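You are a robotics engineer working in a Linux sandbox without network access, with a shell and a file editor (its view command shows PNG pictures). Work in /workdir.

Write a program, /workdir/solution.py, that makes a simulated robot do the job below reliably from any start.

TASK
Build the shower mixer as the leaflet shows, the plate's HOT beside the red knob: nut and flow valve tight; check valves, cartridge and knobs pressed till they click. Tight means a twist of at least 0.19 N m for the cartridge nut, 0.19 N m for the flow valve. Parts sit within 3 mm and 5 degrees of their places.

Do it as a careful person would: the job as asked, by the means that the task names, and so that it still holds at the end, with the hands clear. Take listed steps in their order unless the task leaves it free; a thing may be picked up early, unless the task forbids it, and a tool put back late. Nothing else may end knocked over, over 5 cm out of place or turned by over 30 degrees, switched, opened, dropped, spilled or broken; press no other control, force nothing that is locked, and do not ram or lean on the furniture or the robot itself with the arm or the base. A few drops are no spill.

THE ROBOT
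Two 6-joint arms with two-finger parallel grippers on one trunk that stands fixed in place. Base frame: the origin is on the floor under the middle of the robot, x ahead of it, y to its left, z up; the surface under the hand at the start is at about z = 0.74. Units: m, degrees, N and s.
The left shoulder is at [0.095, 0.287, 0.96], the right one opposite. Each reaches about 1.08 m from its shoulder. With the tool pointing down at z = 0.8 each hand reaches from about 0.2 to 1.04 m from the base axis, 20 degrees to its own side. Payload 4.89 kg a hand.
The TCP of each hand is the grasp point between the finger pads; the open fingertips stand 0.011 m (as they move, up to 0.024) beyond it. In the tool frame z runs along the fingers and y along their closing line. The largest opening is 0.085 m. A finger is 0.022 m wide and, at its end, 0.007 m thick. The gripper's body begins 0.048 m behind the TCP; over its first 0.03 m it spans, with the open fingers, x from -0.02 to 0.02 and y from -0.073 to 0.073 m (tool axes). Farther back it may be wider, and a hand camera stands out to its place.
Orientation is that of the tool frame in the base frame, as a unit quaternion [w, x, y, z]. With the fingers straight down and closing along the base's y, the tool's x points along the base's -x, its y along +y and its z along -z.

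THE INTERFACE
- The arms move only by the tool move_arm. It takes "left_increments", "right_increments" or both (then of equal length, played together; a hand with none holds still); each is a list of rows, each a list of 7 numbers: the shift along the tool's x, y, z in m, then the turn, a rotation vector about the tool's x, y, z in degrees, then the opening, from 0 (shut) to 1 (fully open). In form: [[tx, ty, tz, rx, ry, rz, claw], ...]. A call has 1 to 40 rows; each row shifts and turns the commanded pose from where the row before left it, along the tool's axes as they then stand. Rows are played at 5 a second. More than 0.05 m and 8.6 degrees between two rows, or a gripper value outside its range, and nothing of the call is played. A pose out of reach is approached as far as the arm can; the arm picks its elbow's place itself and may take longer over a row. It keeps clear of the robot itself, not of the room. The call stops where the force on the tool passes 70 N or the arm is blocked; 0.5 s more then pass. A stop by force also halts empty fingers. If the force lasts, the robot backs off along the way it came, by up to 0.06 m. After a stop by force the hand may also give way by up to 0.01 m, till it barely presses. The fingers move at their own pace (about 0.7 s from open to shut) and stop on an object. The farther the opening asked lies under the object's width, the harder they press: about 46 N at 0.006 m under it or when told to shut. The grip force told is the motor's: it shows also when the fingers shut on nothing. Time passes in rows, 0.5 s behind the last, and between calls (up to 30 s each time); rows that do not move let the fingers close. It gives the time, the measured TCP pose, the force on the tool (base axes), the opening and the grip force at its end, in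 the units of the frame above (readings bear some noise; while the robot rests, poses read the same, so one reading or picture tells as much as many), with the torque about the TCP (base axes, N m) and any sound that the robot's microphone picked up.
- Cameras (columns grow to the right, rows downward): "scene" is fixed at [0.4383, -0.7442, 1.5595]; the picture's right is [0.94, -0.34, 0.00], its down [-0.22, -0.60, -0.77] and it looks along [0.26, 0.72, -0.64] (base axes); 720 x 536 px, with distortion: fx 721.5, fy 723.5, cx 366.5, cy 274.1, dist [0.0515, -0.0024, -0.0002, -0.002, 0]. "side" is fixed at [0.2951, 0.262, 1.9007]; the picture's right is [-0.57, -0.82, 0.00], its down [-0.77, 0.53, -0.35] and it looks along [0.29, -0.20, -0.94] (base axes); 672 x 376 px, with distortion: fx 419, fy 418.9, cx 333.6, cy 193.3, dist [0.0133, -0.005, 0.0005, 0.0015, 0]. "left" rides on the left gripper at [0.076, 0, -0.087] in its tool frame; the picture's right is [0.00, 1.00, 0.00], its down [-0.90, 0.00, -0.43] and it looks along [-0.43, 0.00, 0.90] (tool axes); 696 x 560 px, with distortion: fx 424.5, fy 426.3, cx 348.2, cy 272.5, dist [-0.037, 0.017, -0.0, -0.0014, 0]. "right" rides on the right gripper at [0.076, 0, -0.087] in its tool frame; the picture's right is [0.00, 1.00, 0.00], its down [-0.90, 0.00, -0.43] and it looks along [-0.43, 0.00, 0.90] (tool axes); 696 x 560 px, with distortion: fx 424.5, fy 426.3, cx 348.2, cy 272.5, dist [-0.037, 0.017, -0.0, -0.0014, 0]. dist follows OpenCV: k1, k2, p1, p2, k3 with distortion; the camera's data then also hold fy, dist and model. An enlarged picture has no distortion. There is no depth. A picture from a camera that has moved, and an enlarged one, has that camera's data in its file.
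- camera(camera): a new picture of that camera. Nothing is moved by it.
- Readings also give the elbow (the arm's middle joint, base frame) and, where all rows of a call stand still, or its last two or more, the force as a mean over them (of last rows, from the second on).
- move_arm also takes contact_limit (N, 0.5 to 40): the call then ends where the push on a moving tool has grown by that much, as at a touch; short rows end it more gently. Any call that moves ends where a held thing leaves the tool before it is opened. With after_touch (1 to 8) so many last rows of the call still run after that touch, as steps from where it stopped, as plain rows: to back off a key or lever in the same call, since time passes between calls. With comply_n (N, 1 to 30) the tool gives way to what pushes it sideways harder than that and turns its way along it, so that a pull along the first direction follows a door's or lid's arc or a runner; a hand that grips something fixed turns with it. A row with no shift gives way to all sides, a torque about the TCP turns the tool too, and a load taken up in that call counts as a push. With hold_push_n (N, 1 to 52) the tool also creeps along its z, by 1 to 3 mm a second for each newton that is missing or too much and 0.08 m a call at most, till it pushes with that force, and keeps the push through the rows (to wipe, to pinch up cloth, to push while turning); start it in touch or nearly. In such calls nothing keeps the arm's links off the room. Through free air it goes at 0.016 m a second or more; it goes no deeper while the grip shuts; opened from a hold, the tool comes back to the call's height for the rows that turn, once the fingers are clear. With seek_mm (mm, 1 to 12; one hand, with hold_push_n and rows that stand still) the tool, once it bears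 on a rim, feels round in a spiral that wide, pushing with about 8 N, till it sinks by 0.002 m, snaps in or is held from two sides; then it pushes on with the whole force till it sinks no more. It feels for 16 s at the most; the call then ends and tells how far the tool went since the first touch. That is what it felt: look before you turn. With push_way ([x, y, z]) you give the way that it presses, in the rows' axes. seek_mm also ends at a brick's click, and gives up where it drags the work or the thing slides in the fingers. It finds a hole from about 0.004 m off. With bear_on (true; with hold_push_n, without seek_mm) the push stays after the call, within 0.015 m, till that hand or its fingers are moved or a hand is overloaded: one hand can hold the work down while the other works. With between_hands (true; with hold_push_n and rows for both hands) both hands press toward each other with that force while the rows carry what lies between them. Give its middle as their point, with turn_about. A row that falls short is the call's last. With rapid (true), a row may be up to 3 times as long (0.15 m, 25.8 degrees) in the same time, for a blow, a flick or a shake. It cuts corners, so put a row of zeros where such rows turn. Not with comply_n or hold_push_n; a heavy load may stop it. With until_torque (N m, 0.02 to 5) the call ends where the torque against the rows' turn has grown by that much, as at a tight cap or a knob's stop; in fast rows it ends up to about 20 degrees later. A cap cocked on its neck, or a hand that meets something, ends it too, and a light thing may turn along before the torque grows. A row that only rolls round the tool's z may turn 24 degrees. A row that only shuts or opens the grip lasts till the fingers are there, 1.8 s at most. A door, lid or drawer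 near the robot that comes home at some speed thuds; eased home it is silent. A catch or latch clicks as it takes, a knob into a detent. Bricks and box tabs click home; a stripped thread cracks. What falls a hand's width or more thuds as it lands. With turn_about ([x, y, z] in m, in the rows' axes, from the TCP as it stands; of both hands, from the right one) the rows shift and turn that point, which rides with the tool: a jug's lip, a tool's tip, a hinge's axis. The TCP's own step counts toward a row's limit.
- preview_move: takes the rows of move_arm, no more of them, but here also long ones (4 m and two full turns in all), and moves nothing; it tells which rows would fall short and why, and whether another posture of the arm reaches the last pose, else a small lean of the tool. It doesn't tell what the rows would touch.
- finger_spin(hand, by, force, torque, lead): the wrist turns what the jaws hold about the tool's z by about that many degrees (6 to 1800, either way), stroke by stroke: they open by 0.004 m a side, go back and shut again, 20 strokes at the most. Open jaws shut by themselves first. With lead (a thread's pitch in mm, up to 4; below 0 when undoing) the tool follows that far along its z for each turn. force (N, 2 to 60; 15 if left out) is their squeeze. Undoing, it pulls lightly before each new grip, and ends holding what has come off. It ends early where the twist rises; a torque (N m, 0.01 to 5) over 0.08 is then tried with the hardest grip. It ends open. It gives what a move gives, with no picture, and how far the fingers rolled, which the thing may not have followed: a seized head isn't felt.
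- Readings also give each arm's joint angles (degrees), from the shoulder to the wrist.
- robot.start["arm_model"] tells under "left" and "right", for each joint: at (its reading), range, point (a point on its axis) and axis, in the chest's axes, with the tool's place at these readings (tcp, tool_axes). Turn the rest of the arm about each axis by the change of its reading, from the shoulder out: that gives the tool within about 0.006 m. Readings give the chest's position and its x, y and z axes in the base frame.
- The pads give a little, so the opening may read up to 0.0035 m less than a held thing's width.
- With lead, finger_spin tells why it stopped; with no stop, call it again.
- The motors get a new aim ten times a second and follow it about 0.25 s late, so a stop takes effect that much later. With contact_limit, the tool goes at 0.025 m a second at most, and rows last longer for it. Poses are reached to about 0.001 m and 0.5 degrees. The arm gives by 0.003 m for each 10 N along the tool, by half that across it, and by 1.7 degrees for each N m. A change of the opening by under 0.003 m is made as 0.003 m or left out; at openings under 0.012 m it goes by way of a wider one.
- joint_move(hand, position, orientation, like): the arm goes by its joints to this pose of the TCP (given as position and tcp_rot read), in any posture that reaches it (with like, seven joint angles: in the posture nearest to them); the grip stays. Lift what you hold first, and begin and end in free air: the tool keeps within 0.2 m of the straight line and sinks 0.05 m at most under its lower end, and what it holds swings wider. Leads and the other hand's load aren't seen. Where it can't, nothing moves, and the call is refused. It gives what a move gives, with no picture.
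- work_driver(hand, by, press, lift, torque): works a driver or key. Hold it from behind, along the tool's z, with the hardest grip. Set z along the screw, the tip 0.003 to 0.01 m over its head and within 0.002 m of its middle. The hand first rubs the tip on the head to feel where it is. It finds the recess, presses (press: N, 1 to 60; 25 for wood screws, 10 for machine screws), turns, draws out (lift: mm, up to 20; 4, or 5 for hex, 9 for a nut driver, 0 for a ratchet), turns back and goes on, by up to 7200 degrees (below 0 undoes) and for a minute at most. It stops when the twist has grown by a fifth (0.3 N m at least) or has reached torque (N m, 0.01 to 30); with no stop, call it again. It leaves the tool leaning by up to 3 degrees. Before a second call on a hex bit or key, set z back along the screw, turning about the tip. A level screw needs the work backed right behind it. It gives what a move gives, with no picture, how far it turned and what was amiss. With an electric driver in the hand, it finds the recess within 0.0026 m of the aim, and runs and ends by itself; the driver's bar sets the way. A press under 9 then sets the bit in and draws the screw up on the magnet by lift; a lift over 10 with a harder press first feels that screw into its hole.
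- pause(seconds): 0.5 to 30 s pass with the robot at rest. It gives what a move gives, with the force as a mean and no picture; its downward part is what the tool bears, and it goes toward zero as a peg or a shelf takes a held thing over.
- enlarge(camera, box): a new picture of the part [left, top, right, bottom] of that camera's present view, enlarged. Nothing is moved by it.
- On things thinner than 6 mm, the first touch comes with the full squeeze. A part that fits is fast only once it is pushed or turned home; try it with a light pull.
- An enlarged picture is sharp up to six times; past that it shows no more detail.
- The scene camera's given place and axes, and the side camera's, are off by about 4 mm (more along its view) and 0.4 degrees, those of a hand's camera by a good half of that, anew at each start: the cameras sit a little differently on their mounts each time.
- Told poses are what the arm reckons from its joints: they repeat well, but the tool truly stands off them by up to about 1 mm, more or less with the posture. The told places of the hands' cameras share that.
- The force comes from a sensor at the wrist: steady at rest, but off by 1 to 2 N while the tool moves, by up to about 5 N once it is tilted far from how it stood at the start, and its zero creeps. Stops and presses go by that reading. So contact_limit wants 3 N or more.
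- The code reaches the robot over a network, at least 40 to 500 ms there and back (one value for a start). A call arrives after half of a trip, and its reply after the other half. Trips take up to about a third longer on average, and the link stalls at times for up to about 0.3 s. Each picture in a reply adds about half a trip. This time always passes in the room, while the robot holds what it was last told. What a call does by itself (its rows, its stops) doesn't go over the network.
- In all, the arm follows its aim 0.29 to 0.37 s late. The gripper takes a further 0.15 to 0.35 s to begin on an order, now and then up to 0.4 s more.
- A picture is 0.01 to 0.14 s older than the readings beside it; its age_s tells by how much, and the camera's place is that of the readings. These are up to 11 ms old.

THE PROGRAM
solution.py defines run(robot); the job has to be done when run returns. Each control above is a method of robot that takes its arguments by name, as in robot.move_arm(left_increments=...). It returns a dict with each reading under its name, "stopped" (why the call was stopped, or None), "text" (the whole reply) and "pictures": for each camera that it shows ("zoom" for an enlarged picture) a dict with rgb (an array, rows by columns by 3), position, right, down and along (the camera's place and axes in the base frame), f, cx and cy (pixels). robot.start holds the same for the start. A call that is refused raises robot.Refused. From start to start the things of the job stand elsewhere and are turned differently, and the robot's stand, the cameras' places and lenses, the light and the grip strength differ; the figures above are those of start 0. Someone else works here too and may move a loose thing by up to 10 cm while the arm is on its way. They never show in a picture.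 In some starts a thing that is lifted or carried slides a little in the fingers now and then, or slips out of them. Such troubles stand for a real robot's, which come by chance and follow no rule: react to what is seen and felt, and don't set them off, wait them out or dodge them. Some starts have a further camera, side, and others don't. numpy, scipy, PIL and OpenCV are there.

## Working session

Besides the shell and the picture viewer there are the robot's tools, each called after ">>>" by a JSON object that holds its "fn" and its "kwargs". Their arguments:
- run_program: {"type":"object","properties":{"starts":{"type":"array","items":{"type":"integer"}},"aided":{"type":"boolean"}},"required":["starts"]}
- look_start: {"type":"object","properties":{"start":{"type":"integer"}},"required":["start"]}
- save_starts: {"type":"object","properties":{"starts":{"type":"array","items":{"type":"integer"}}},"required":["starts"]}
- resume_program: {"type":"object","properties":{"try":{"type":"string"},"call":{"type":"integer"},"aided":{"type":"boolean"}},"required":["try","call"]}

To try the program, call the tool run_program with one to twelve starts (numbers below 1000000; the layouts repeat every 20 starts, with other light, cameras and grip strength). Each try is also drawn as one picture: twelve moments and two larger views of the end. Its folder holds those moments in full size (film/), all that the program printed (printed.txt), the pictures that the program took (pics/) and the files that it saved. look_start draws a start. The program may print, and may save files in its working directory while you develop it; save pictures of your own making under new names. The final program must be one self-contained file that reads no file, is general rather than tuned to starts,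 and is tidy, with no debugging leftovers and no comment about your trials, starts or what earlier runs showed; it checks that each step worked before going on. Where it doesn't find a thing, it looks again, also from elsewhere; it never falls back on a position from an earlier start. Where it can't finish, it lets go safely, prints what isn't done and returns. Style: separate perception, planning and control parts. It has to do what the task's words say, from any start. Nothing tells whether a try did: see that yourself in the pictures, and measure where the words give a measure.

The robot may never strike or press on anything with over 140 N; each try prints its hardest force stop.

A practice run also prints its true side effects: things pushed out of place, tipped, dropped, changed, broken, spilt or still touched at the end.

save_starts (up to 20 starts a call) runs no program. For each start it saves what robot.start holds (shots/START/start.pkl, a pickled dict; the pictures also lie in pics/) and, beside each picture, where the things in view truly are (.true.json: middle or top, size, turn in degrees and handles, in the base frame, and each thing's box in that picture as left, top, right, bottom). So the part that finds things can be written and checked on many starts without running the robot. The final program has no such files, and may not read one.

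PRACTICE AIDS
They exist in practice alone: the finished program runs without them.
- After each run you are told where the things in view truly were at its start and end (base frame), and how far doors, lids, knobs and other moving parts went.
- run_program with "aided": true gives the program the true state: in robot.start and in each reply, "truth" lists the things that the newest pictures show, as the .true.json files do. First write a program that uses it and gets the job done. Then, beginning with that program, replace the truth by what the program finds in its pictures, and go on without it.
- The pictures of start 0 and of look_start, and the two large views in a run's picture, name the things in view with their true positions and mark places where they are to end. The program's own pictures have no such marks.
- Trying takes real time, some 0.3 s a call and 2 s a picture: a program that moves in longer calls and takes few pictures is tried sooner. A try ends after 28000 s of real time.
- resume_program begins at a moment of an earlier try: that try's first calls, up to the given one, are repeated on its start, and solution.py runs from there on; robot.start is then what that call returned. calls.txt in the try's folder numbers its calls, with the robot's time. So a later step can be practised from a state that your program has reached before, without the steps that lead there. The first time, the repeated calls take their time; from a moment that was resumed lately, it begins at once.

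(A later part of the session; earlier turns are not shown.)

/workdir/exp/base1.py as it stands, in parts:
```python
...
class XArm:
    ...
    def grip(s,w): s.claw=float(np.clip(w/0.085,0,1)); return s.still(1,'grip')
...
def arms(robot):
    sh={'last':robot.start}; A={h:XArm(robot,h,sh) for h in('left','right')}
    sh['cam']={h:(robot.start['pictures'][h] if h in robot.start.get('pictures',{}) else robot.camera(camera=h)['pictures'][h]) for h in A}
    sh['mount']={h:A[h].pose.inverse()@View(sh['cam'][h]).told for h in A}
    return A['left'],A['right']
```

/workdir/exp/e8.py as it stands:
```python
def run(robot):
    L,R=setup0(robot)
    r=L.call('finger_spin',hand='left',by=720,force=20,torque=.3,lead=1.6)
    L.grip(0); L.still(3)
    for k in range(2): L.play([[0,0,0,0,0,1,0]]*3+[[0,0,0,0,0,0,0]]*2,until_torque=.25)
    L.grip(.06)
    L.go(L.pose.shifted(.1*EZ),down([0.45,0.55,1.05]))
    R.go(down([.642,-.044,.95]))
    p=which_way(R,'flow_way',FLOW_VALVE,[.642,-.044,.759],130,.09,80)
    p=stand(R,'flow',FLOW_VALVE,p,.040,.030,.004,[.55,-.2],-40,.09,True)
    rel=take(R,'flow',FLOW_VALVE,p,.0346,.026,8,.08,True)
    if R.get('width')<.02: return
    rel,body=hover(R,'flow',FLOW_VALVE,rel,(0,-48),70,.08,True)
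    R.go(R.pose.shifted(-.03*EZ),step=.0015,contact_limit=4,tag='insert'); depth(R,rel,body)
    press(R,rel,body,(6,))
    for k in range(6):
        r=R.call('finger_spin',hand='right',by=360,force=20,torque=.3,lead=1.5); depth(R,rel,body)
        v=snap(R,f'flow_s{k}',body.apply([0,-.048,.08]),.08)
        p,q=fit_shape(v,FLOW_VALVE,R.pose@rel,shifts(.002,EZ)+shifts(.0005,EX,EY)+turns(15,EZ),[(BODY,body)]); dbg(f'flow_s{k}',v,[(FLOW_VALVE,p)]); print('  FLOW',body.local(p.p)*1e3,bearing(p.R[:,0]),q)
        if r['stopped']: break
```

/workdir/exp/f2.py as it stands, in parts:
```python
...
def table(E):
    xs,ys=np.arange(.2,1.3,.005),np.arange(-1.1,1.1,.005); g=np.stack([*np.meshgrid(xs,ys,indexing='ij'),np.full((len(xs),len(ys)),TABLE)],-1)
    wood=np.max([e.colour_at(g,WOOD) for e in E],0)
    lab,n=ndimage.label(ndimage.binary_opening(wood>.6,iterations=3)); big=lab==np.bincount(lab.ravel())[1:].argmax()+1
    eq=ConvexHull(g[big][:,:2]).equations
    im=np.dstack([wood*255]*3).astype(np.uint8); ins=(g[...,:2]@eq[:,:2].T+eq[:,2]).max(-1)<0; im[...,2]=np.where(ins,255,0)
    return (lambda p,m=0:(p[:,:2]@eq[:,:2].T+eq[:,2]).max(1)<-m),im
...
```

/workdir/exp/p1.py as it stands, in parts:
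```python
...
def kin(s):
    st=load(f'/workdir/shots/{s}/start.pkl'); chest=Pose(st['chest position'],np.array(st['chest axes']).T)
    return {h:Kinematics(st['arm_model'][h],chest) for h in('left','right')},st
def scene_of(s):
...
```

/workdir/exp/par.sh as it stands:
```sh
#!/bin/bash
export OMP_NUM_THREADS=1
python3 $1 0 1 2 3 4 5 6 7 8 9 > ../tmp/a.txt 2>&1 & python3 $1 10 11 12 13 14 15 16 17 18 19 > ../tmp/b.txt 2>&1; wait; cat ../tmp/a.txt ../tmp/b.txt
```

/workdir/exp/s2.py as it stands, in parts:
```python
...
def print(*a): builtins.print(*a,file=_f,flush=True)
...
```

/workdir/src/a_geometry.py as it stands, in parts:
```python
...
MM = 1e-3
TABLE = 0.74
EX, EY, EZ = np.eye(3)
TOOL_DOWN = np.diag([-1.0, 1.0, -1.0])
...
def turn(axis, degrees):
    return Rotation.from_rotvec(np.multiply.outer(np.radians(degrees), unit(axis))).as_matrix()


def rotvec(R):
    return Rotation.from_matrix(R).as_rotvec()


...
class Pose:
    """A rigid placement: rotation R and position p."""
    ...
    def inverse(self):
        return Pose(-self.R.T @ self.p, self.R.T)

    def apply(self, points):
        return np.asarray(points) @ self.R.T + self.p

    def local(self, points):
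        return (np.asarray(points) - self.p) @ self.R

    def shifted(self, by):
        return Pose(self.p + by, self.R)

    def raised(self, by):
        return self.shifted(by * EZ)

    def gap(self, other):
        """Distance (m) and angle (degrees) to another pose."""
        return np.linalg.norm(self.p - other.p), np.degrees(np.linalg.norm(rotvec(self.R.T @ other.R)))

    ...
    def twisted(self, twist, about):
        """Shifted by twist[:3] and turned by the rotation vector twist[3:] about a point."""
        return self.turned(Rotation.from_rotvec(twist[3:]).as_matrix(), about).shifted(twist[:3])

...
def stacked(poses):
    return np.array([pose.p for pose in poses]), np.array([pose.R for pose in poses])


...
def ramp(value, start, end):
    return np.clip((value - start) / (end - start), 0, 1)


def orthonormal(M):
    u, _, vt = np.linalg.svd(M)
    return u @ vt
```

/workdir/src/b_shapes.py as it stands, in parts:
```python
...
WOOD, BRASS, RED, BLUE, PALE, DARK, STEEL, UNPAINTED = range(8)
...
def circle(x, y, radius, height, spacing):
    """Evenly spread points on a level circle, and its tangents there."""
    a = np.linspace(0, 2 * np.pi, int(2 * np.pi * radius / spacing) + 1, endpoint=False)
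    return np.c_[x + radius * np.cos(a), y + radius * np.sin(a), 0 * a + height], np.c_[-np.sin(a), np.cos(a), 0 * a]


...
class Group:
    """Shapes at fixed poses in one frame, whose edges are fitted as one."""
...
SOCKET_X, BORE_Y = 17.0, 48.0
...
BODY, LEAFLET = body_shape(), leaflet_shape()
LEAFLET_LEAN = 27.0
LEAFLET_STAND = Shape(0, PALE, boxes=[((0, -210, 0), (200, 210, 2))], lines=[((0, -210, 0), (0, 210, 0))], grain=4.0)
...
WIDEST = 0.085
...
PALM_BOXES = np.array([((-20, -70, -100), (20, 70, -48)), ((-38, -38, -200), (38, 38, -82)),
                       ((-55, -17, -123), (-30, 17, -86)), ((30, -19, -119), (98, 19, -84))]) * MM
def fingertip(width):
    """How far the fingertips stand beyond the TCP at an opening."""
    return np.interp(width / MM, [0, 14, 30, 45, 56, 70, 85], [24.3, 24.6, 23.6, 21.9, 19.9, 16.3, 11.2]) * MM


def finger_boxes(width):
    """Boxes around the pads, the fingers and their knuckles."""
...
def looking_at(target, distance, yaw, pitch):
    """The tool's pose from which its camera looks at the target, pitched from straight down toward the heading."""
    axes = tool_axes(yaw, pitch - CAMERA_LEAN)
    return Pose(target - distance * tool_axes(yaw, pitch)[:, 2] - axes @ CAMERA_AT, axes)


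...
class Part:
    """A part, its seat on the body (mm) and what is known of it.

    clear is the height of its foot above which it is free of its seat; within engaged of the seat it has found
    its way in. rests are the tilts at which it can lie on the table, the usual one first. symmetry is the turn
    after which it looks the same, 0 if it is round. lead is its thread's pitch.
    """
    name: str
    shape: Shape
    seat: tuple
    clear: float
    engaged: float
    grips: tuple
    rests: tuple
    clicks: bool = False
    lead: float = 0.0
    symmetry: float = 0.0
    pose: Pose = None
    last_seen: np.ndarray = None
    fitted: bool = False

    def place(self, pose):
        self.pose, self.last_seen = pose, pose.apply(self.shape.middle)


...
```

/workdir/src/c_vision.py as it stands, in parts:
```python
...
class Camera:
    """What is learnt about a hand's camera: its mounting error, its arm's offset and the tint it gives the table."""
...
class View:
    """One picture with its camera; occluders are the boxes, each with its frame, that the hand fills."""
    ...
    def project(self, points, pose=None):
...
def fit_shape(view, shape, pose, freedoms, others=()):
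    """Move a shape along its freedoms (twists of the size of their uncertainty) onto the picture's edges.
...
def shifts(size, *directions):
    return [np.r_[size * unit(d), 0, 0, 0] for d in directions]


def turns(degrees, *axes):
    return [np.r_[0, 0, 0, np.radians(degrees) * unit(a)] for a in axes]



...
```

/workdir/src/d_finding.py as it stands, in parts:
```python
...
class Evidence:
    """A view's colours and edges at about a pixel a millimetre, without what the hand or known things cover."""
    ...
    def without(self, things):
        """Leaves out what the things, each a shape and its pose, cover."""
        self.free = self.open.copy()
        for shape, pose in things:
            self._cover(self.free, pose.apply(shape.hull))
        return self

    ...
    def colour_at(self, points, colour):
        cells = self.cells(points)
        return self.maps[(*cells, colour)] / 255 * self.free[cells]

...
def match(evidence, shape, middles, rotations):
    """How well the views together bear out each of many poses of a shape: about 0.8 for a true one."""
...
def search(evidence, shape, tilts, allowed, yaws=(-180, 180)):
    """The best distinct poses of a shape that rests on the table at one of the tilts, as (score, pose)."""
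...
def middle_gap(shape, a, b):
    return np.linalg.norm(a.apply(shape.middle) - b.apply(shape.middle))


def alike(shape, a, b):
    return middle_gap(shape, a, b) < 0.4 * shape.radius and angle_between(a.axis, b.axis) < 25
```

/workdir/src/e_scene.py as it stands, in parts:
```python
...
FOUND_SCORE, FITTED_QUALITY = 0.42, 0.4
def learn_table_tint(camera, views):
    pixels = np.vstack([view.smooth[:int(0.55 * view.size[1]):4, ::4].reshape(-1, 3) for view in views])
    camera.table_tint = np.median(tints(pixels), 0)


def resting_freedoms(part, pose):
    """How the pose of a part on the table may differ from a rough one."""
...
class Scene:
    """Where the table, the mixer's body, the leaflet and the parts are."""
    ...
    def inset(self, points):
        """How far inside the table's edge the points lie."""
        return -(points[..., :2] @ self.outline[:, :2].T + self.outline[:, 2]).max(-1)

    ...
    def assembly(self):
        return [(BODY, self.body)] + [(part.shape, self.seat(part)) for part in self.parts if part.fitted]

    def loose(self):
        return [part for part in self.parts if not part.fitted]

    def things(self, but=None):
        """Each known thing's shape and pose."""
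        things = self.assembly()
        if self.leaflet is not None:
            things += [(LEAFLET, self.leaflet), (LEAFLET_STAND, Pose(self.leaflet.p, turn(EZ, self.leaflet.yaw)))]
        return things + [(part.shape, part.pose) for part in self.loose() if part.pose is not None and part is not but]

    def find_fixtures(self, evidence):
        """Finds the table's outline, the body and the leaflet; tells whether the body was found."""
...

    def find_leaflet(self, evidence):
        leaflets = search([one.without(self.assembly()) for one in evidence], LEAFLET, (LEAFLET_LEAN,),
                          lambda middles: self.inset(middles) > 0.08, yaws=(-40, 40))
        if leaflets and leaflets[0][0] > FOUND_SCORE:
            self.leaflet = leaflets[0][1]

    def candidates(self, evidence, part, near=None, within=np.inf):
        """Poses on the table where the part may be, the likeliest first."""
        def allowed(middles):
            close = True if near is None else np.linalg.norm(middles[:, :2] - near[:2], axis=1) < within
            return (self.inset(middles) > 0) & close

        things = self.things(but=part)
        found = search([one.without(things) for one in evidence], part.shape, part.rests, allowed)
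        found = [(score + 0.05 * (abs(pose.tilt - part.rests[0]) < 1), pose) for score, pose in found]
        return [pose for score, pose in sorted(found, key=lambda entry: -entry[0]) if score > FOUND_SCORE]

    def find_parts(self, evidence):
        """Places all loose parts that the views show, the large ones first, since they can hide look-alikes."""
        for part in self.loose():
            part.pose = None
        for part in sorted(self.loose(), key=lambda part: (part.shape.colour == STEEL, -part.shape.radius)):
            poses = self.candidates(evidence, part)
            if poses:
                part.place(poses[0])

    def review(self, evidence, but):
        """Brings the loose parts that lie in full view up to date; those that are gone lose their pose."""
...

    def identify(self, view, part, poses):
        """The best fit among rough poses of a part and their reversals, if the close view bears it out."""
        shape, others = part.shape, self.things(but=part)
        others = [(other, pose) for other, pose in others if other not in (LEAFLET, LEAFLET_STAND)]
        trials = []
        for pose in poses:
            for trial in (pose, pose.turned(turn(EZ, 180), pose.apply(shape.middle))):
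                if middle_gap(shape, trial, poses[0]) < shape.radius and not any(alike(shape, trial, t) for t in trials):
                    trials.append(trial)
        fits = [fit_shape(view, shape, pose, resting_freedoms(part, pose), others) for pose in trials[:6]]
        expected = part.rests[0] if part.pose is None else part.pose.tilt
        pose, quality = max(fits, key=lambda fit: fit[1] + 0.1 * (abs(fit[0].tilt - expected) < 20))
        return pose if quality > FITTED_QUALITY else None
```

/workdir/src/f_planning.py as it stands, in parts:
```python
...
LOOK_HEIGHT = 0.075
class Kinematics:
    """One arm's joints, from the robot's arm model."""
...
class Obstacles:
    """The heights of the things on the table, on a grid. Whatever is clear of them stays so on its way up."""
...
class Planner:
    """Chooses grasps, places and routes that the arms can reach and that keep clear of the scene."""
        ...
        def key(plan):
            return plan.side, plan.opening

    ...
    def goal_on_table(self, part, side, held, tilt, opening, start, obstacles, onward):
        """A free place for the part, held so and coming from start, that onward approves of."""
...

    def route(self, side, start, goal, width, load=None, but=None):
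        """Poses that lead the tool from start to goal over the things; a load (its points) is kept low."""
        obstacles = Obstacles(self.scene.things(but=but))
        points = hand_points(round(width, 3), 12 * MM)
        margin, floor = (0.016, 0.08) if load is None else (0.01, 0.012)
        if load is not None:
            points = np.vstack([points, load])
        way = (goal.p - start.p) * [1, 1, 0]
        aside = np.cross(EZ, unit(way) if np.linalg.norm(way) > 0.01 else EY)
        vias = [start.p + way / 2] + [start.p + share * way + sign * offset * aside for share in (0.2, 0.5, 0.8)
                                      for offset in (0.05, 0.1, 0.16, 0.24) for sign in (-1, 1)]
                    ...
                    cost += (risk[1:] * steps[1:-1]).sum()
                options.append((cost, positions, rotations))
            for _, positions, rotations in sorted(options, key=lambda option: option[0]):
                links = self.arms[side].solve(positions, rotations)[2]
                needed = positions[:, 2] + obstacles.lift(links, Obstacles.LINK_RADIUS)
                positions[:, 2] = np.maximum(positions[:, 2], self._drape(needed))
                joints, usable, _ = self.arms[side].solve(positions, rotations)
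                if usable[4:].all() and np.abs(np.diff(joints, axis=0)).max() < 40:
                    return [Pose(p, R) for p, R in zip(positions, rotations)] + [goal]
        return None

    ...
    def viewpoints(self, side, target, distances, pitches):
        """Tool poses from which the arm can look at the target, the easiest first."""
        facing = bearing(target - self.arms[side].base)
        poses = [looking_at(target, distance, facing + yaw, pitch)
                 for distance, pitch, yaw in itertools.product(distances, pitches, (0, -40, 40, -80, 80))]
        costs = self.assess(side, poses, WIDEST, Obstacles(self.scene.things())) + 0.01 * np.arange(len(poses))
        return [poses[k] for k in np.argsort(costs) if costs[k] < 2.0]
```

View /workdir/tmp/m.png

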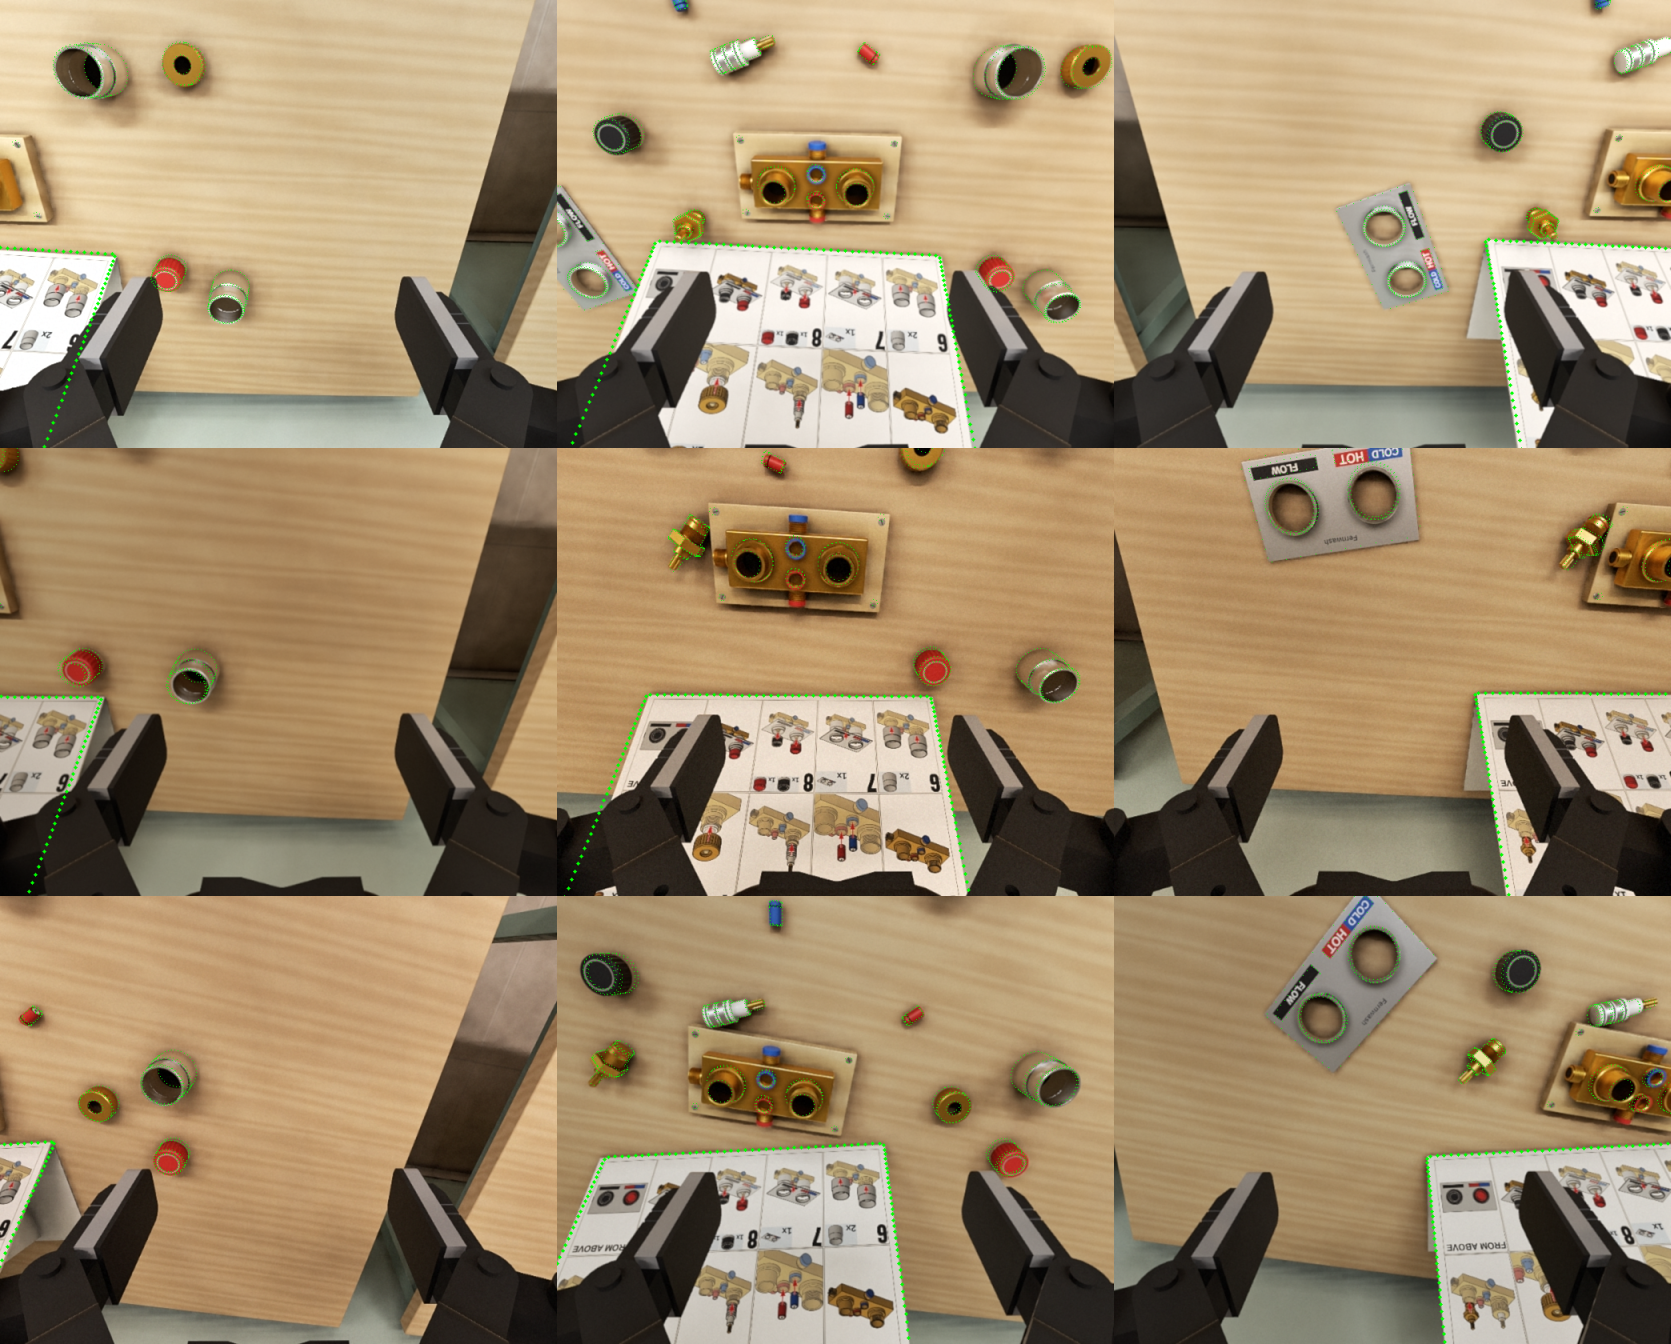

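```bash
cd /workdir; python3 - <<'EOF'
p='/workdir/src/e_scene.py'; s=open(p).read()
a=s.index('    def find_leaflet'); b=s.index('    def find_parts')
s=s[:a]+'''    def find_leaflet(self, evidence):
        evidence = [one.without(self.assembly()) for one in evidence]
        leaflets = search(evidence, LEAFLET, (LEAFLET_LEAN,), lambda middles: self.inset(middles) > 0.08, (-40, 40))
        if leaflets and leaflets[0][0] > FOUND_SCORE:
            slid = [leaflets[0][1] @ Pose(along * EY) for along in np.arange(-0.2, 0.2, 2 * MM)]
            self.leaflet = slid[match(evidence, LEAFLET, *stacked(slid)).argmax()]

    def candidates(self, evidence, part, near=None, within=np.inf):
        """Poses on the table where the part may be, the likeliest first."""
        def allowed(middles):
            fine = self.inset(middles) > 0
            if near is not None:
                fine &= np.linalg.norm((middles - near)[:, :2], axis=1) < within
            for place in part.ruled_out:
                fine &= np.linalg.norm((middles - place)[:, :2], axis=1) > 0.02
            return fine

        things = self.things(but=part)
        found = search([one.without(things) for one in evidence], part.shape, part.rests, allowed)
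        found = [(score - 0.12 * (pose.tilt > 170), pose) for score, pose in found if score > FOUND_SCORE]
        return [pose for _, pose in sorted(found, key=lambda entry: -entry[0])]

'''+s[b:]
a=s.index('    def identify')
s=s[:a]+'''    def identify(self, view, part, poses):
        """The best fit among rough poses of a part and their reversals, if the close view bears it out."""
        shape, others, trials = part.shape, self.solids(but=part), []
        for pose in poses:
            lying = 20 < pose.tilt < 160
            reverse = turn(EZ if lying or 180 not in part.rests else EX, 180)
            for trial in (pose, pose.turned(reverse, pose.apply(shape.middle))):
                if middle_gap(shape, trial, poses[0]) < shape.radius and not any(alike(shape, trial, t) for t in trials):
                    trials.append(trial)
        fits = [fit_shape(view, shape, pose, resting_freedoms(part, pose), others) for pose in trials[:5]]
        pose, quality = max(fits, key=lambda fit: fit[1] - 0.12 * (fit[0].tilt > 170))
        return pose if quality > FITTED_QUALITY else None

    def body_shift(self, view, others=()):
        """The small motion that lays what is built so far onto a close view of it."""
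        built = Group([(shape, self.body.inverse() @ pose) for shape, pose in self.assembly()])
        pose, quality = fit_shape(view, built, self.body, shifts(MM, EX, EY) + shifts(0.7 * MM, EZ) + turns(0.3, EZ), others)
        return pose @ self.body.inverse() if quality > 0.3 and pose.gap(self.body)[0] < 3 * MM else Pose()

    def seated(self, view, part):
        """Whether a close view shows the part on its seat."""
        seat = self.body_shift(view, [(part.shape, self.seat(part))]) @ self.seat(part)
        freedoms = shifts(2.5 * MM, EZ) + shifts(0.3 * MM, EX, EY) + turns(1, EX, EY)
        if part.symmetry == 60:
            freedoms += turns(20, EZ)
        pose, quality = fit_shape(view, part.shape, seat, freedoms, self.assembly())
        return quality > 0.3 and pose.gap(seat)[0] < 2.5 * MM and pose.tilt < 4


def fit_in_hand(view, part, tool, held):
    """The part's pose in the tool frame from a close view, starting from the supposed one; None if it is not there."""
    pose = tool @ held
    across, closing, along = tool.R.T
    for size in (1, 3):
        freedoms = (shifts(size * 1.5 * MM, across, along) + shifts(0.7 * MM, closing) + turns(size * 3, closing)
                    + turns(size * 1.5, np.cross(closing, pose.axis)))
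        if part.symmetry:
            freedoms += turns(size * (5 if part.symmetry == 60 else 1.5), pose.axis)
        fitted, quality = fit_shape(view, part.shape, pose, freedoms)
        if quality > FITTED_QUALITY:
            return tool.inverse() @ fitted
    return None


def blue_toward_origin(view, body):
    """Whether the body's sockets show their colours the way round that the pose has them."""
    evidence = Evidence(view)
    near, far = (body.apply(circle(x, 0, 9.6, 50, 1.0)[0] * MM) for x in (-SOCKET_X, SOCKET_X))
    return ((evidence.colour_at(near, BLUE) + evidence.colour_at(far, RED)).sum()
            >= (evidence.colour_at(near, RED) + evidence.colour_at(far, BLUE)).sum())
'''
s=s.replace('''    def things(self, but=None):
        """Each known thing's shape and pose."""
        things = self.assembly()
        if self.leaflet is not None:
            things += [(LEAFLET, self.leaflet), (LEAFLET_STAND, Pose(self.leaflet.p, turn(EZ, self.leaflet.yaw)))]
        return things + [(part.shape, part.pose) for part in self.loose() if part.pose is not None and part is not but]
''','''    def solids(self, but=None):
        """The shape and pose of the body and of each part whose place is known."""
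        return self.assembly() + [(part.shape, part.pose) for part in self.loose()
                                  if part.pose is not None and part is not but]

    def things(self, but=None):
        if self.leaflet is None:
            return self.solids(but)
        stand = Pose(self.leaflet.p, turn(EZ, self.leaflet.yaw))
        return self.solids(but) + [(LEAFLET, self.leaflet), (LEAFLET_STAND, stand)]
''')
open(p,'w').write(s)
p='/workdir/src/b_shapes.py'; s=open(p).read()
s=s.replace("    fitted: bool = False\n","    ruled_out: tuple = ()\n    fitted: bool = False\n")
open(p,'w').write(s)
p='/workdir/src/f_planning.py'; s=open(p).read()
s=s.replace('''    def route(self, side, start, goal, width, load=None, but=None):
        """Poses that lead the tool from start to goal over the things; a load (its points) is kept low."""
        obstacles = Obstacles(self.scene.things(but=but))''','''    def route(self, side, start, goal, width, load=None):
        """Poses that lead the tool over the things from above start to above goal; a load (its points) is kept low."""
        obstacles = Obstacles(self.scene.things())''')
s=s.replace("return [Pose(p, R) for p, R in zip(positions, rotations)] + [goal]","return [Pose(p, R) for p, R in zip(positions, rotations)]")
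open(p,'w').write(s)
EOF
cat > src/g_control.py <<'EOF'


# ======================================================================================
# Control: one arm
# ======================================================================================

FAST, CARRYING, SLOW = (0.04, 8.0), (0.018, 6.5), (0.004, 3.0)
TOUCH = 4.0


class Setback(Exception):
    """A step went wrong in a way that a new attempt may put right."""


class Arm:
    """One arm with its gripper and camera. Both arms share the dict of the latest readings."""

    def __init__(self, robot, side, readings):
        self.robot, self.side, self.readings = robot, side, readings
        self.camera = Camera()
        self.lens = View(robot.start["pictures"][side], self.camera)
        self.mount = self.pose.inverse() @ self.lens.told
        self.opening = self.width
        self.held_width = None
        self.clicked = False

    @property
    def pose(self):
        w, x, y, z = self.readings[self.side + "_tcp_rot"]
        return Pose(self.readings[self.side + "_position"] + self.camera.offset,
                    Rotation.from_quat([x, y, z, w]).as_matrix())

    @property
    def width(self):
        return self.readings[self.side + "_width"]

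    def call(self, control, **arguments):
        try:
            reply = getattr(self.robot, control)(**arguments)
        except self.robot.Refused as refusal:
            raise Setback(f"{control} was refused: {refusal}") from refusal
        self.readings.update({key: value for key, value in reply.items() if key.startswith(("left_", "right_"))})
        self.clicked |= any(line.startswith("heard") and ("snap" in line or "click" in line)
                            for line in reply["text"].splitlines())
        return reply

    def play(self, steps, **options):
        """Plays up to 40 steps, each a shift and a turn in the tool's axes; tells why they were stopped, if they were."""
        claw = float(np.clip(self.opening / WIDEST, 0, 1))
        rows = [[*map(float, step), claw] for step in steps]
        stopped = self.call("move_arm", **{self.side + "_increments": rows}, **options)["stopped"]
        if self.held_width is not None and (self.width < 0.7 * self.held_width or "left the tool" in (stopped or "")):
            self.held_width = None
            raise Setback("it slipped out of the fingers")
        return stopped

    def wait(self, rows=1, **options):
        return self.play(np.zeros((rows, 6)), **options)

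    def follow(self, poses, pace, **options):
        """Moves through the poses in steps no longer than the pace (m, degrees); tells why it stopped, if it did."""
        poses = list(poses)
        while poses:
            at, steps = self.pose, []
            while poses and len(steps) < 39:
                count = max(1, int(np.ceil(np.max(np.divide(at.gap(poses[0]), pace)))))
                step = np.r_[at.local(poses[0].p), rotvec(at.R.T @ poses[0].R)] / count
                steps.append(np.r_[step[:3], np.degrees(step[3:])])
                at = poses.pop(0) if count == 1 else at @ Pose().twisted(step, np.zeros(3))
            stopped = self.play(steps + [np.zeros(6)], **options)
            if stopped:
                return stopped
            if at.gap(self.pose)[0] > 0.012 or at.gap(self.pose)[1] > 5:
                return "the arm fell short"
        return None

    def move(self, poses, pace=FAST):
        stopped = self.follow(poses, pace)
        if stopped:
            raise Setback(stopped)

    def feel(self, goal, pace=SLOW):
        """Moves to the goal till something is touched; gives the distance that is left."""
        for _ in range(2):
            stopped = self.follow([goal], pace, contact_limit=TOUCH)
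            if not stopped or np.linalg.norm(self.readings[self.side + "_wrist_force"]) > 0.6 * TOUCH:
                break
        return self.pose.gap(goal)[0]

    def rise(self, height):
        self.move([self.pose.raised(height)], CARRYING)

    def open(self, opening):
        self.held_width = None
        if abs(opening - self.opening) > MM:
            self.opening = opening
            self.wait()

    def grasp(self, width):
        self.open(0.0)
        self.wait(2)
        if not 0.8 * width - MM < self.width < width + 4 * MM:
            raise Setback(f"the fingers closed to {self.width / MM:.0f} mm instead of {width / MM:.0f} mm")
        self.held_width = self.width

    def push(self, forces):
        """Pushes along the tool with rising forces till something clicks; tells whether it did."""
        for force in forces:
            if not self.clicked:
                self.wait(6, hold_push_n=force)
        return self.clicked

    def look(self, target=None, size=None):
        """A new picture: the whole view, or the part of it that spans size around the target."""
        reply = None
        if target is not None:
            camera = self.pose @ self.mount @ self.camera.correction
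            half = max(58.0, 0.62 * size * self.lens.focal[0] / max(camera.local(target)[2], 0.03))
            if half < 0.45 * self.lens.size[0]:
                half = half * self.lens.size / self.lens.size[0]
                centre = np.clip(self.lens.project(target, camera), half, self.lens.size - half)
                box = [int(edge) for edge in np.r_[centre - half, centre + half]]
                reply = self.call("enlarge", camera=self.side, box=box)["pictures"]["zoom"]
        picture = reply or self.call("camera", camera=self.side)["pictures"][self.side]
        width = self.width + (MM if self.held_width else 0)
        boxes = [(self.pose, low, high) for low, high in np.vstack([finger_boxes(width), PALM_BOXES[:1]])]
        return View(picture, self.camera, boxes)
EOF
cat > src/h_job.py <<'EOF'


# ======================================================================================
# Control: the job
# ======================================================================================

SIDES = {"left": 1, "right": -1}
TIGHT = 0.3
PRESS_FORCES = (12, 22, 32, 42, 52)


class Job:
    """Finds the things and fits the parts one by one, checking each step and trying anew after a setback."""

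    def __init__(self, robot):
        readings = dict(robot.start)
        chest = Pose(robot.start["chest position"], orthonormal(np.array(robot.start["chest axes"], float).T))
        self.arms = {side: Arm(robot, side, readings) for side in SIDES}
        self.scene = Scene()
        self.planner = Planner(self.scene, {side: Kinematics(robot.start["arm_model"][side], chest) for side in SIDES})
        self.working = None
        self.failed_grasps = []

    def build(self):
        self.get_to_know_the_table()
        for part in self.scene.parts:
            self.fit(part)
            print(f"{part.name}: fitted")

    # ---- moving about ----

    @staticmethod
    def parking(side):
        return Pose([0.4, 0.62 * SIDES[side], TABLE + 0.36], TOOL_DOWN)

    def use(self, side):
        """Gives an arm, once the other is out of its way."""
        if self.working not in (None, side):
            self.park()
        self.working = side
        return self.arms[side]

    def park(self):
        if self.working is not None:
            self.travel(self.arms[self.working], self.parking(self.working))
            self.working = None

    def travel(self, arm, goal, part=None, held=None):
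        """Brings the tool to the goal or, if things are near it or the part is carried, to a free pose in line with it."""
        if part is None:
            load, width = None, WIDEST
        else:
            load, width = held.apply(part.shape.surface[::max(1, len(part.shape.surface) // 500)]), arm.width
        route = self.planner.route(arm.side, arm.pose, goal, width, load)
        if route is None:
            raise Setback("no way leads there")
        if part is None:
            arm.move(route[:1])
            arm.opening = WIDEST
        arm.move(route, FAST if part is None else CARRYING)

    # ---- looking ----

    def survey(self, turned=0.0):
        """Views of all of the table within reach, from above everything on it."""
        views = []
        for side, sign in SIDES.items():
            arm = self.use(side)
            for x, y, pitch in ((0.40, 0.48, 25), (0.64, 0.48, 33), (0.64, 0.16, 33), (0.40, 0.16, 25)):
                pose = looking_at(np.array([x, sign * y, TABLE + 0.44]), 0.0, -sign * turned, pitch)
                if self.scene.body is None:
                    arm.move([pose])
                else:
                    self.travel(arm, pose)
                views.append(arm.look())
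            arm.move([self.parking(side)])
            self.working = None
        return views

    def get_to_know_the_table(self):
        for side, arm in self.arms.items():
            arm.opening = WIDEST
            arm.move([arm.pose.raised(max(0.0, self.parking(side).p[2] - arm.pose.p[2])), self.parking(side)])
        views = []
        for turned in (0, 35):
            views += self.survey(turned)
            for arm in self.arms.values():
                learn_table_tint(arm.camera, [view for view in views if view.camera is arm.camera])
            evidence = [Evidence(view) for view in views]
            if self.scene.find_fixtures(evidence):
                break
        else:
            raise Setback("the mixer's body is not in sight")
        self.scene.find_parts(evidence)
        first, second = sorted(SIDES, key=lambda side: SIDES[side] * self.scene.body.p[1], reverse=True)
        bodies = {side: self.calibrate(self.use(side)) for side in (second, first)}
        self.scene.body = Pose([*bodies[first].p[:2], TABLE], bodies[first].R)
        for side, body in bodies.items():
            self.arms[side].camera.offset = self.scene.body.p - body.p
        self.scene.find_leaflet(evidence)
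        self.scene.find_parts(evidence)

    def calibrate(self, arm):
        """Looks at the body from unlike directions to learn the camera's mounting; gives the body's pose."""
        scene, views, fits = self.scene, [], []
        middle = scene.body.apply(BODY.middle)
        poses = self.planner.viewpoints(arm.side, middle, (0.27, 0.34), (0, 20, 40, 55))
        taken = []
        while poses and len(views) < 4:
            pose = max(poses, key=lambda pose: min((pose.gap(other)[1] for other in taken), default=0))
            poses.remove(pose)
            taken.append(pose)
            self.travel(arm, pose)
            view = arm.look(middle, 0.19)
            fit, quality = fit_shape(view, BODY, scene.body, shifts(4 * MM, EX, EY, EZ) + turns(2, EZ) + turns(0.5, EX, EY))
            if quality > FITTED_QUALITY:
                if not views and not blue_toward_origin(view, fit):
                    scene.body, fit = (pose @ Pose(R=turn(EZ, 180)) for pose in (scene.body, fit))
                views.append(view)
                fits.append(fit)
        if len(views) < 2:
            raise Setback(f"the {arm.side} camera gets no good view of the body")
        return calibrate(arm.camera, views, fits)

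    def hunt(self, part):
        """Looks for a part around where it last was, then all over the table."""
        if part.last_seen is not None:
            target = np.array([*part.last_seen[:2], TABLE])
            for side in sorted(SIDES, key=lambda side: side != self.working):
                for pose in self.planner.viewpoints(side, target, (0.36,), (15, 30, 45))[:4:3]:
                    arm = self.use(side)
                    self.travel(arm, pose)
                    evidence = Evidence(arm.look())
                    self.scene.review(evidence, but=part)
                    poses = self.scene.candidates([evidence], part, target, 0.25)
                    if poses:
                        return part.place(poses[0])
        for turned in (0, 35):
            self.scene.find_parts([Evidence(view) for view in self.survey(turned)])
            if part.pose is not None:
                return None
        part.ruled_out = ()
        raise Setback("it is nowhere in sight")

    def look_closely(self, arm, part):
        """Brings the part's pose, and its neighbours', up to date from where the hand is."""
        evidence = Evidence(arm.look())
        poses = self.scene.candidates([evidence], part, part.last_seen, 0.13)
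        poses.sort(key=lambda pose: np.linalg.norm(pose.apply(part.shape.middle) - part.last_seen) > 0.03)
        poses = poses or [part.pose]
        middle = poses[0].apply(part.shape.middle)
        pose = self.scene.identify(arm.look(middle, 2.4 * part.shape.radius), part, poses)
        if pose is None:
            part.pose, part.ruled_out = None, (*part.ruled_out, middle)
            raise Setback("it is not where it was")
        part.place(pose)
        part.ruled_out = ()
        self.scene.review(evidence, but=part)

    def look_at_load(self, arm, part, held):
        view = arm.look((arm.pose @ held).apply(part.shape.middle), 2.3 * part.shape.radius)
        return fit_in_hand(view, part, arm.pose, held)

    # ---- handling ----

    def fit(self, part):
        """Handles the part, as often as it takes, till it is fitted."""
        self.failed_grasps = []
        for _ in range(14):
            try:
                if part.pose is None:
                    self.hunt(part)
                self.handle(part, self.approach(part))
                if part.fitted:
                    return
            except Setback as setback:
                print(f"{part.name}: {setback}")
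                self.back_off(part)
        raise Setback(f"the {part.name} could not be fitted")

    def back_off(self, part):
        if self.working is not None:
            arm = self.arms[self.working]
            if part.pose is None and part.last_seen is not None and arm.opening == 0:
                part.last_seen = arm.pose.p
            if arm.held_width is not None:
                arm.feel(arm.pose.raised(-0.2))
                arm.open(min(arm.width + 0.012, WIDEST))
            elif arm.opening == 0 and arm.width > 3 * MM:
                arm.open(min(arm.width + 0.008, WIDEST))
            arm.follow([arm.pose.raised(0.06)], CARRYING)

    def approach(self, part):
        """Plans the part's next handling and brings the hand over it, planning anew from a close look."""
        def bias(plan):
            distance, angle = self.arms[plan.side].pose.gap(plan.grasp)
            failures = sum(plan.grasp.gap(grasp)[0] < 0.015 and plan.grasp.gap(grasp)[1] < 20 for grasp in self.failed_grasps)
            return 0.4 * (plan.side != self.working) + 2 * failures + (0.8 * ramp(angle, 0, 25) if looks else 0)

        for looks in range(4):
            plan = self.planner.plan(part, bias)
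            if plan is None:
                part.pose = None
                raise Setback("no grasp is free")
            arm = self.use(plan.side)
            shift = np.linalg.norm((arm.pose.p - plan.grasp.p)[:2])
            if looks and shift < 0.012 and arm.pose.gap(plan.grasp)[1] < 12:
                return plan
            self.travel(arm, plan.grasp.raised(LOOK_HEIGHT))
            if looks < 3:
                self.look_closely(arm, part)
        return plan

    def handle(self, part, plan):
        arm = self.arms[plan.side]
        held = self.take(arm, part, plan)
        if plan.fits:
            self.insert(arm, part, plan, held)
        else:
            self.put_down(arm, part, plan.goal, held, plan.opening)

    def take(self, arm, part, plan):
        """Grips the part as planned; gives its pose in the tool frame."""
        self.failed_grasps.append(plan.grasp)
        arm.open(plan.opening)
        arm.move([plan.grasp.raised(arm.pose.p[2] - plan.grasp.p[2])], CARRYING)
        if arm.feel(plan.grasp) > 2.5 * MM:
            raise Setback("the fingers met something on their way down")
        pose, part.pose = part.pose, None
        arm.grasp(plan.grip.width * MM)
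        self.failed_grasps.pop()
        held = arm.pose.inverse() @ pose
        return held.shifted(-held.apply([0, plan.grip.y * MM, (plan.grip.low + plan.grip.high) / 2 * MM])[1] * EY)

    def put_down(self, arm, part, goal, held, opening):
        self.travel(arm, goal @ held.inverse(), part, held)
        arm.feel((goal @ held.inverse()).raised(0.012))
        held = self.look_at_load(arm, part, held) or held
        arm.feel((goal @ held.inverse()).raised(0.008))
        arm.feel((goal @ held.inverse()).raised(-0.006), (0.002, 3.0))
        pose = arm.pose @ held
        arm.open(opening)
        part.place(Pose([*pose.p[:2], goal.p[2]], goal.R))
        arm.rise(0.03)

    def put_aside(self, arm, part, held):
        """Puts a part that cannot go in as it is held back on the table."""
        opening = min(arm.width + 0.012, WIDEST)
        goal = self.planner.goal_on_table(part, arm.side, held, 0, opening, arm.pose.p, Obstacles(self.scene.things()),
                                          lambda goal: True)
        if goal is None:
            raise Setback("there is no room to put it down")
        self.put_down(arm, part, goal, held, opening)

    def insert(self, arm, part, plan, held):
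        """Brings the held part into its seat and makes it fast."""
        rise = (part.clear - part.seat[2]) * MM
        planned = plan.goal @ held.inverse()
        self.travel(arm, planned, part, held)
        for _ in range(3):
            arm.feel((plan.goal @ held.inverse()).raised(rise + 0.009))
            seen = self.look_at_load(arm, part, held)
            if seen is None or (plan.goal @ seen.inverse()).gap(planned)[1] > 12:
                break
            held = seen
            view = arm.look(self.scene.body.apply(BODY.middle), 0.18)
            shift = self.scene.body_shift(view, [(part.shape, arm.pose @ held)])
            seated = shift @ plan.goal @ held.inverse()
            arm.clicked = False
            arm.feel(seated.raised(rise + 0.003))
            if self.engage(arm, part, seated):
                return self.fasten(arm, part, plan, shift @ planned, held)
            arm.move([arm.pose.raised(seated.p[2] + rise + 0.005 - arm.pose.p[2])], SLOW)
        print(f"{part.name}: it will not go in as it is held")
        return self.put_aside(arm, part, held)

    @staticmethod
    def engage(arm, part, seated):
        """Lowers the part by feel; tells whether it has found its way in."""
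        def inside():
            return arm.pose.p[2] - seated.p[2] < part.engaged * MM

        arm.feel(seated.raised(-3 * MM), (0.002, 3.0))
        for _ in range(4):
            before = arm.pose.p[2]
            if not inside():
                arm.wait(6, hold_push_n=7)
            if before - arm.pose.p[2] < 1.5 * MM:
                break
        if not inside():
            arm.wait(5, hold_push_n=10, seek_mm=3)
            arm.wait(8, hold_push_n=7)
        return inside()

    def fasten(self, arm, part, plan, centred, held):
        """Makes a part fast that has found its way in, lets go and checks the outcome."""
        opening = (plan.grip.width + 12) * MM
        if part.clicks:
            arm.push(PRESS_FORCES)
        else:
            arm.push([6])
        pose = arm.pose @ held
        arm.open(opening)
        part.place(pose)
        done = True
        if part.lead:
            done = self.screw_down(arm, part, centred.raised(arm.pose.p[2] - centred.p[2]))
        elif part.clicks and not arm.clicked:
            done = self.press_with_fingertips(arm, part, centred)
        arm.rise(LOOK_HEIGHT)
        if not part.clicks:
            arm.open(WIDEST)
            done &= self.scene.seated(arm.look(self.scene.seat(part).apply(part.shape.middle), 0.18), part)
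        if not done:
            raise Setback("it is not fast on its seat")
        part.fitted = True

    @staticmethod
    def screw_down(arm, part, centred):
        """Turns the part till it is tight; tells whether it is."""
        arm.feel(centred)
        stopped = None
        for _ in range(4):
            stopped = stopped or arm.call("finger_spin", hand=arm.side, by=720, force=20, torque=TIGHT, lead=part.lead)["stopped"]
        arm.opening = arm.width
        return "twist" in (stopped or "")

    def press_with_fingertips(self, arm, part, centred):
        """Presses the part's top with the shut fingers; tells whether it clicked."""
        top = Pose(self.scene.seat(part).apply(2 * part.shape.middle), centred.R).raised(fingertip(0.0))
        arm.rise(top.p[2] + 0.035 - arm.pose.p[2])
        arm.open(0.0)
        arm.move([top.raised(0.035)], CARRYING)
        arm.feel(top.raised(-2 * MM))
        return arm.push(PRESS_FORCES)


def run(robot):
    job = Job(robot)
    try:
        job.build()
    except Setback as setback:
        print(f"giving up, since {setback}; not fitted:", ", ".join(part.name for part in job.scene.loose()))
    try:
        job.park()
    except Setback as setback:
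        print(f"the hand could not be parked: {setback}")
EOF
cd exp; cat > p2.py <<'EOF'
from p1 import *
for s in map(int,sys.argv[1:]):
    t=time.time(); sc=scene_of(s); K,st=kin(s); pl=Planner(sc,K); out=f'{s}'
    for q in sc.parts:
        out+=' | '+q.name.split()[-1][:4]
        if q.pose is None: out+=' MISSING'; continue
        if q.pose.tilt>170: q.place(Pose([*q.last_seen[:2],.74]))
        for k in range(4):
            plan=pl.plan(q,lambda p:0)
            if plan is None: out+=' NOPLAN'; break
            held=plan.grasp.inverse()@q.pose
            r1=pl.route(plan.side,Job.parking(plan.side),plan.grasp.raised(LOOK_HEIGHT),WIDEST)
            q.pose=None
            r2=pl.route(plan.side,plan.grasp,plan.goal@held.inverse(),plan.grip.width*MM,held.apply(q.shape.surface[::20]))
            out+=f" {plan.side[0]}{'F' if plan.fits else 'U' if plan.tilt==0 else 'L'}{plan.cost:.1f}"+('' if r1 else '!r1')+('' if r2 else '!r2')
            if plan.fits: break
            q.place(plan.goal)
        q.fitted=True
    print(out,'t=%.0f'%(time.time()-t),flush=True)
EOF
rm -f ../tmp/scene*.pkl; ./par.sh p1.py | grep '\[.*\[\|MISS\|Error'; time python3 p2.py 0
```

```text
0 | valv lL8.6 lL8.5 lL8.5 lL8.5 | valv rL9.4 lU8.4 lF2.4 | cart rU8.0 lF0.3 | nut lF0.0 | valv rU7.5 lF0.3 | slee lF0.3 | slee lF0.0 | plat rF0.4 | knob lF0.0 | knob lF0.2 t=7
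real	0m7.565s
user	0m7.339s
sys	0m0.242s
```

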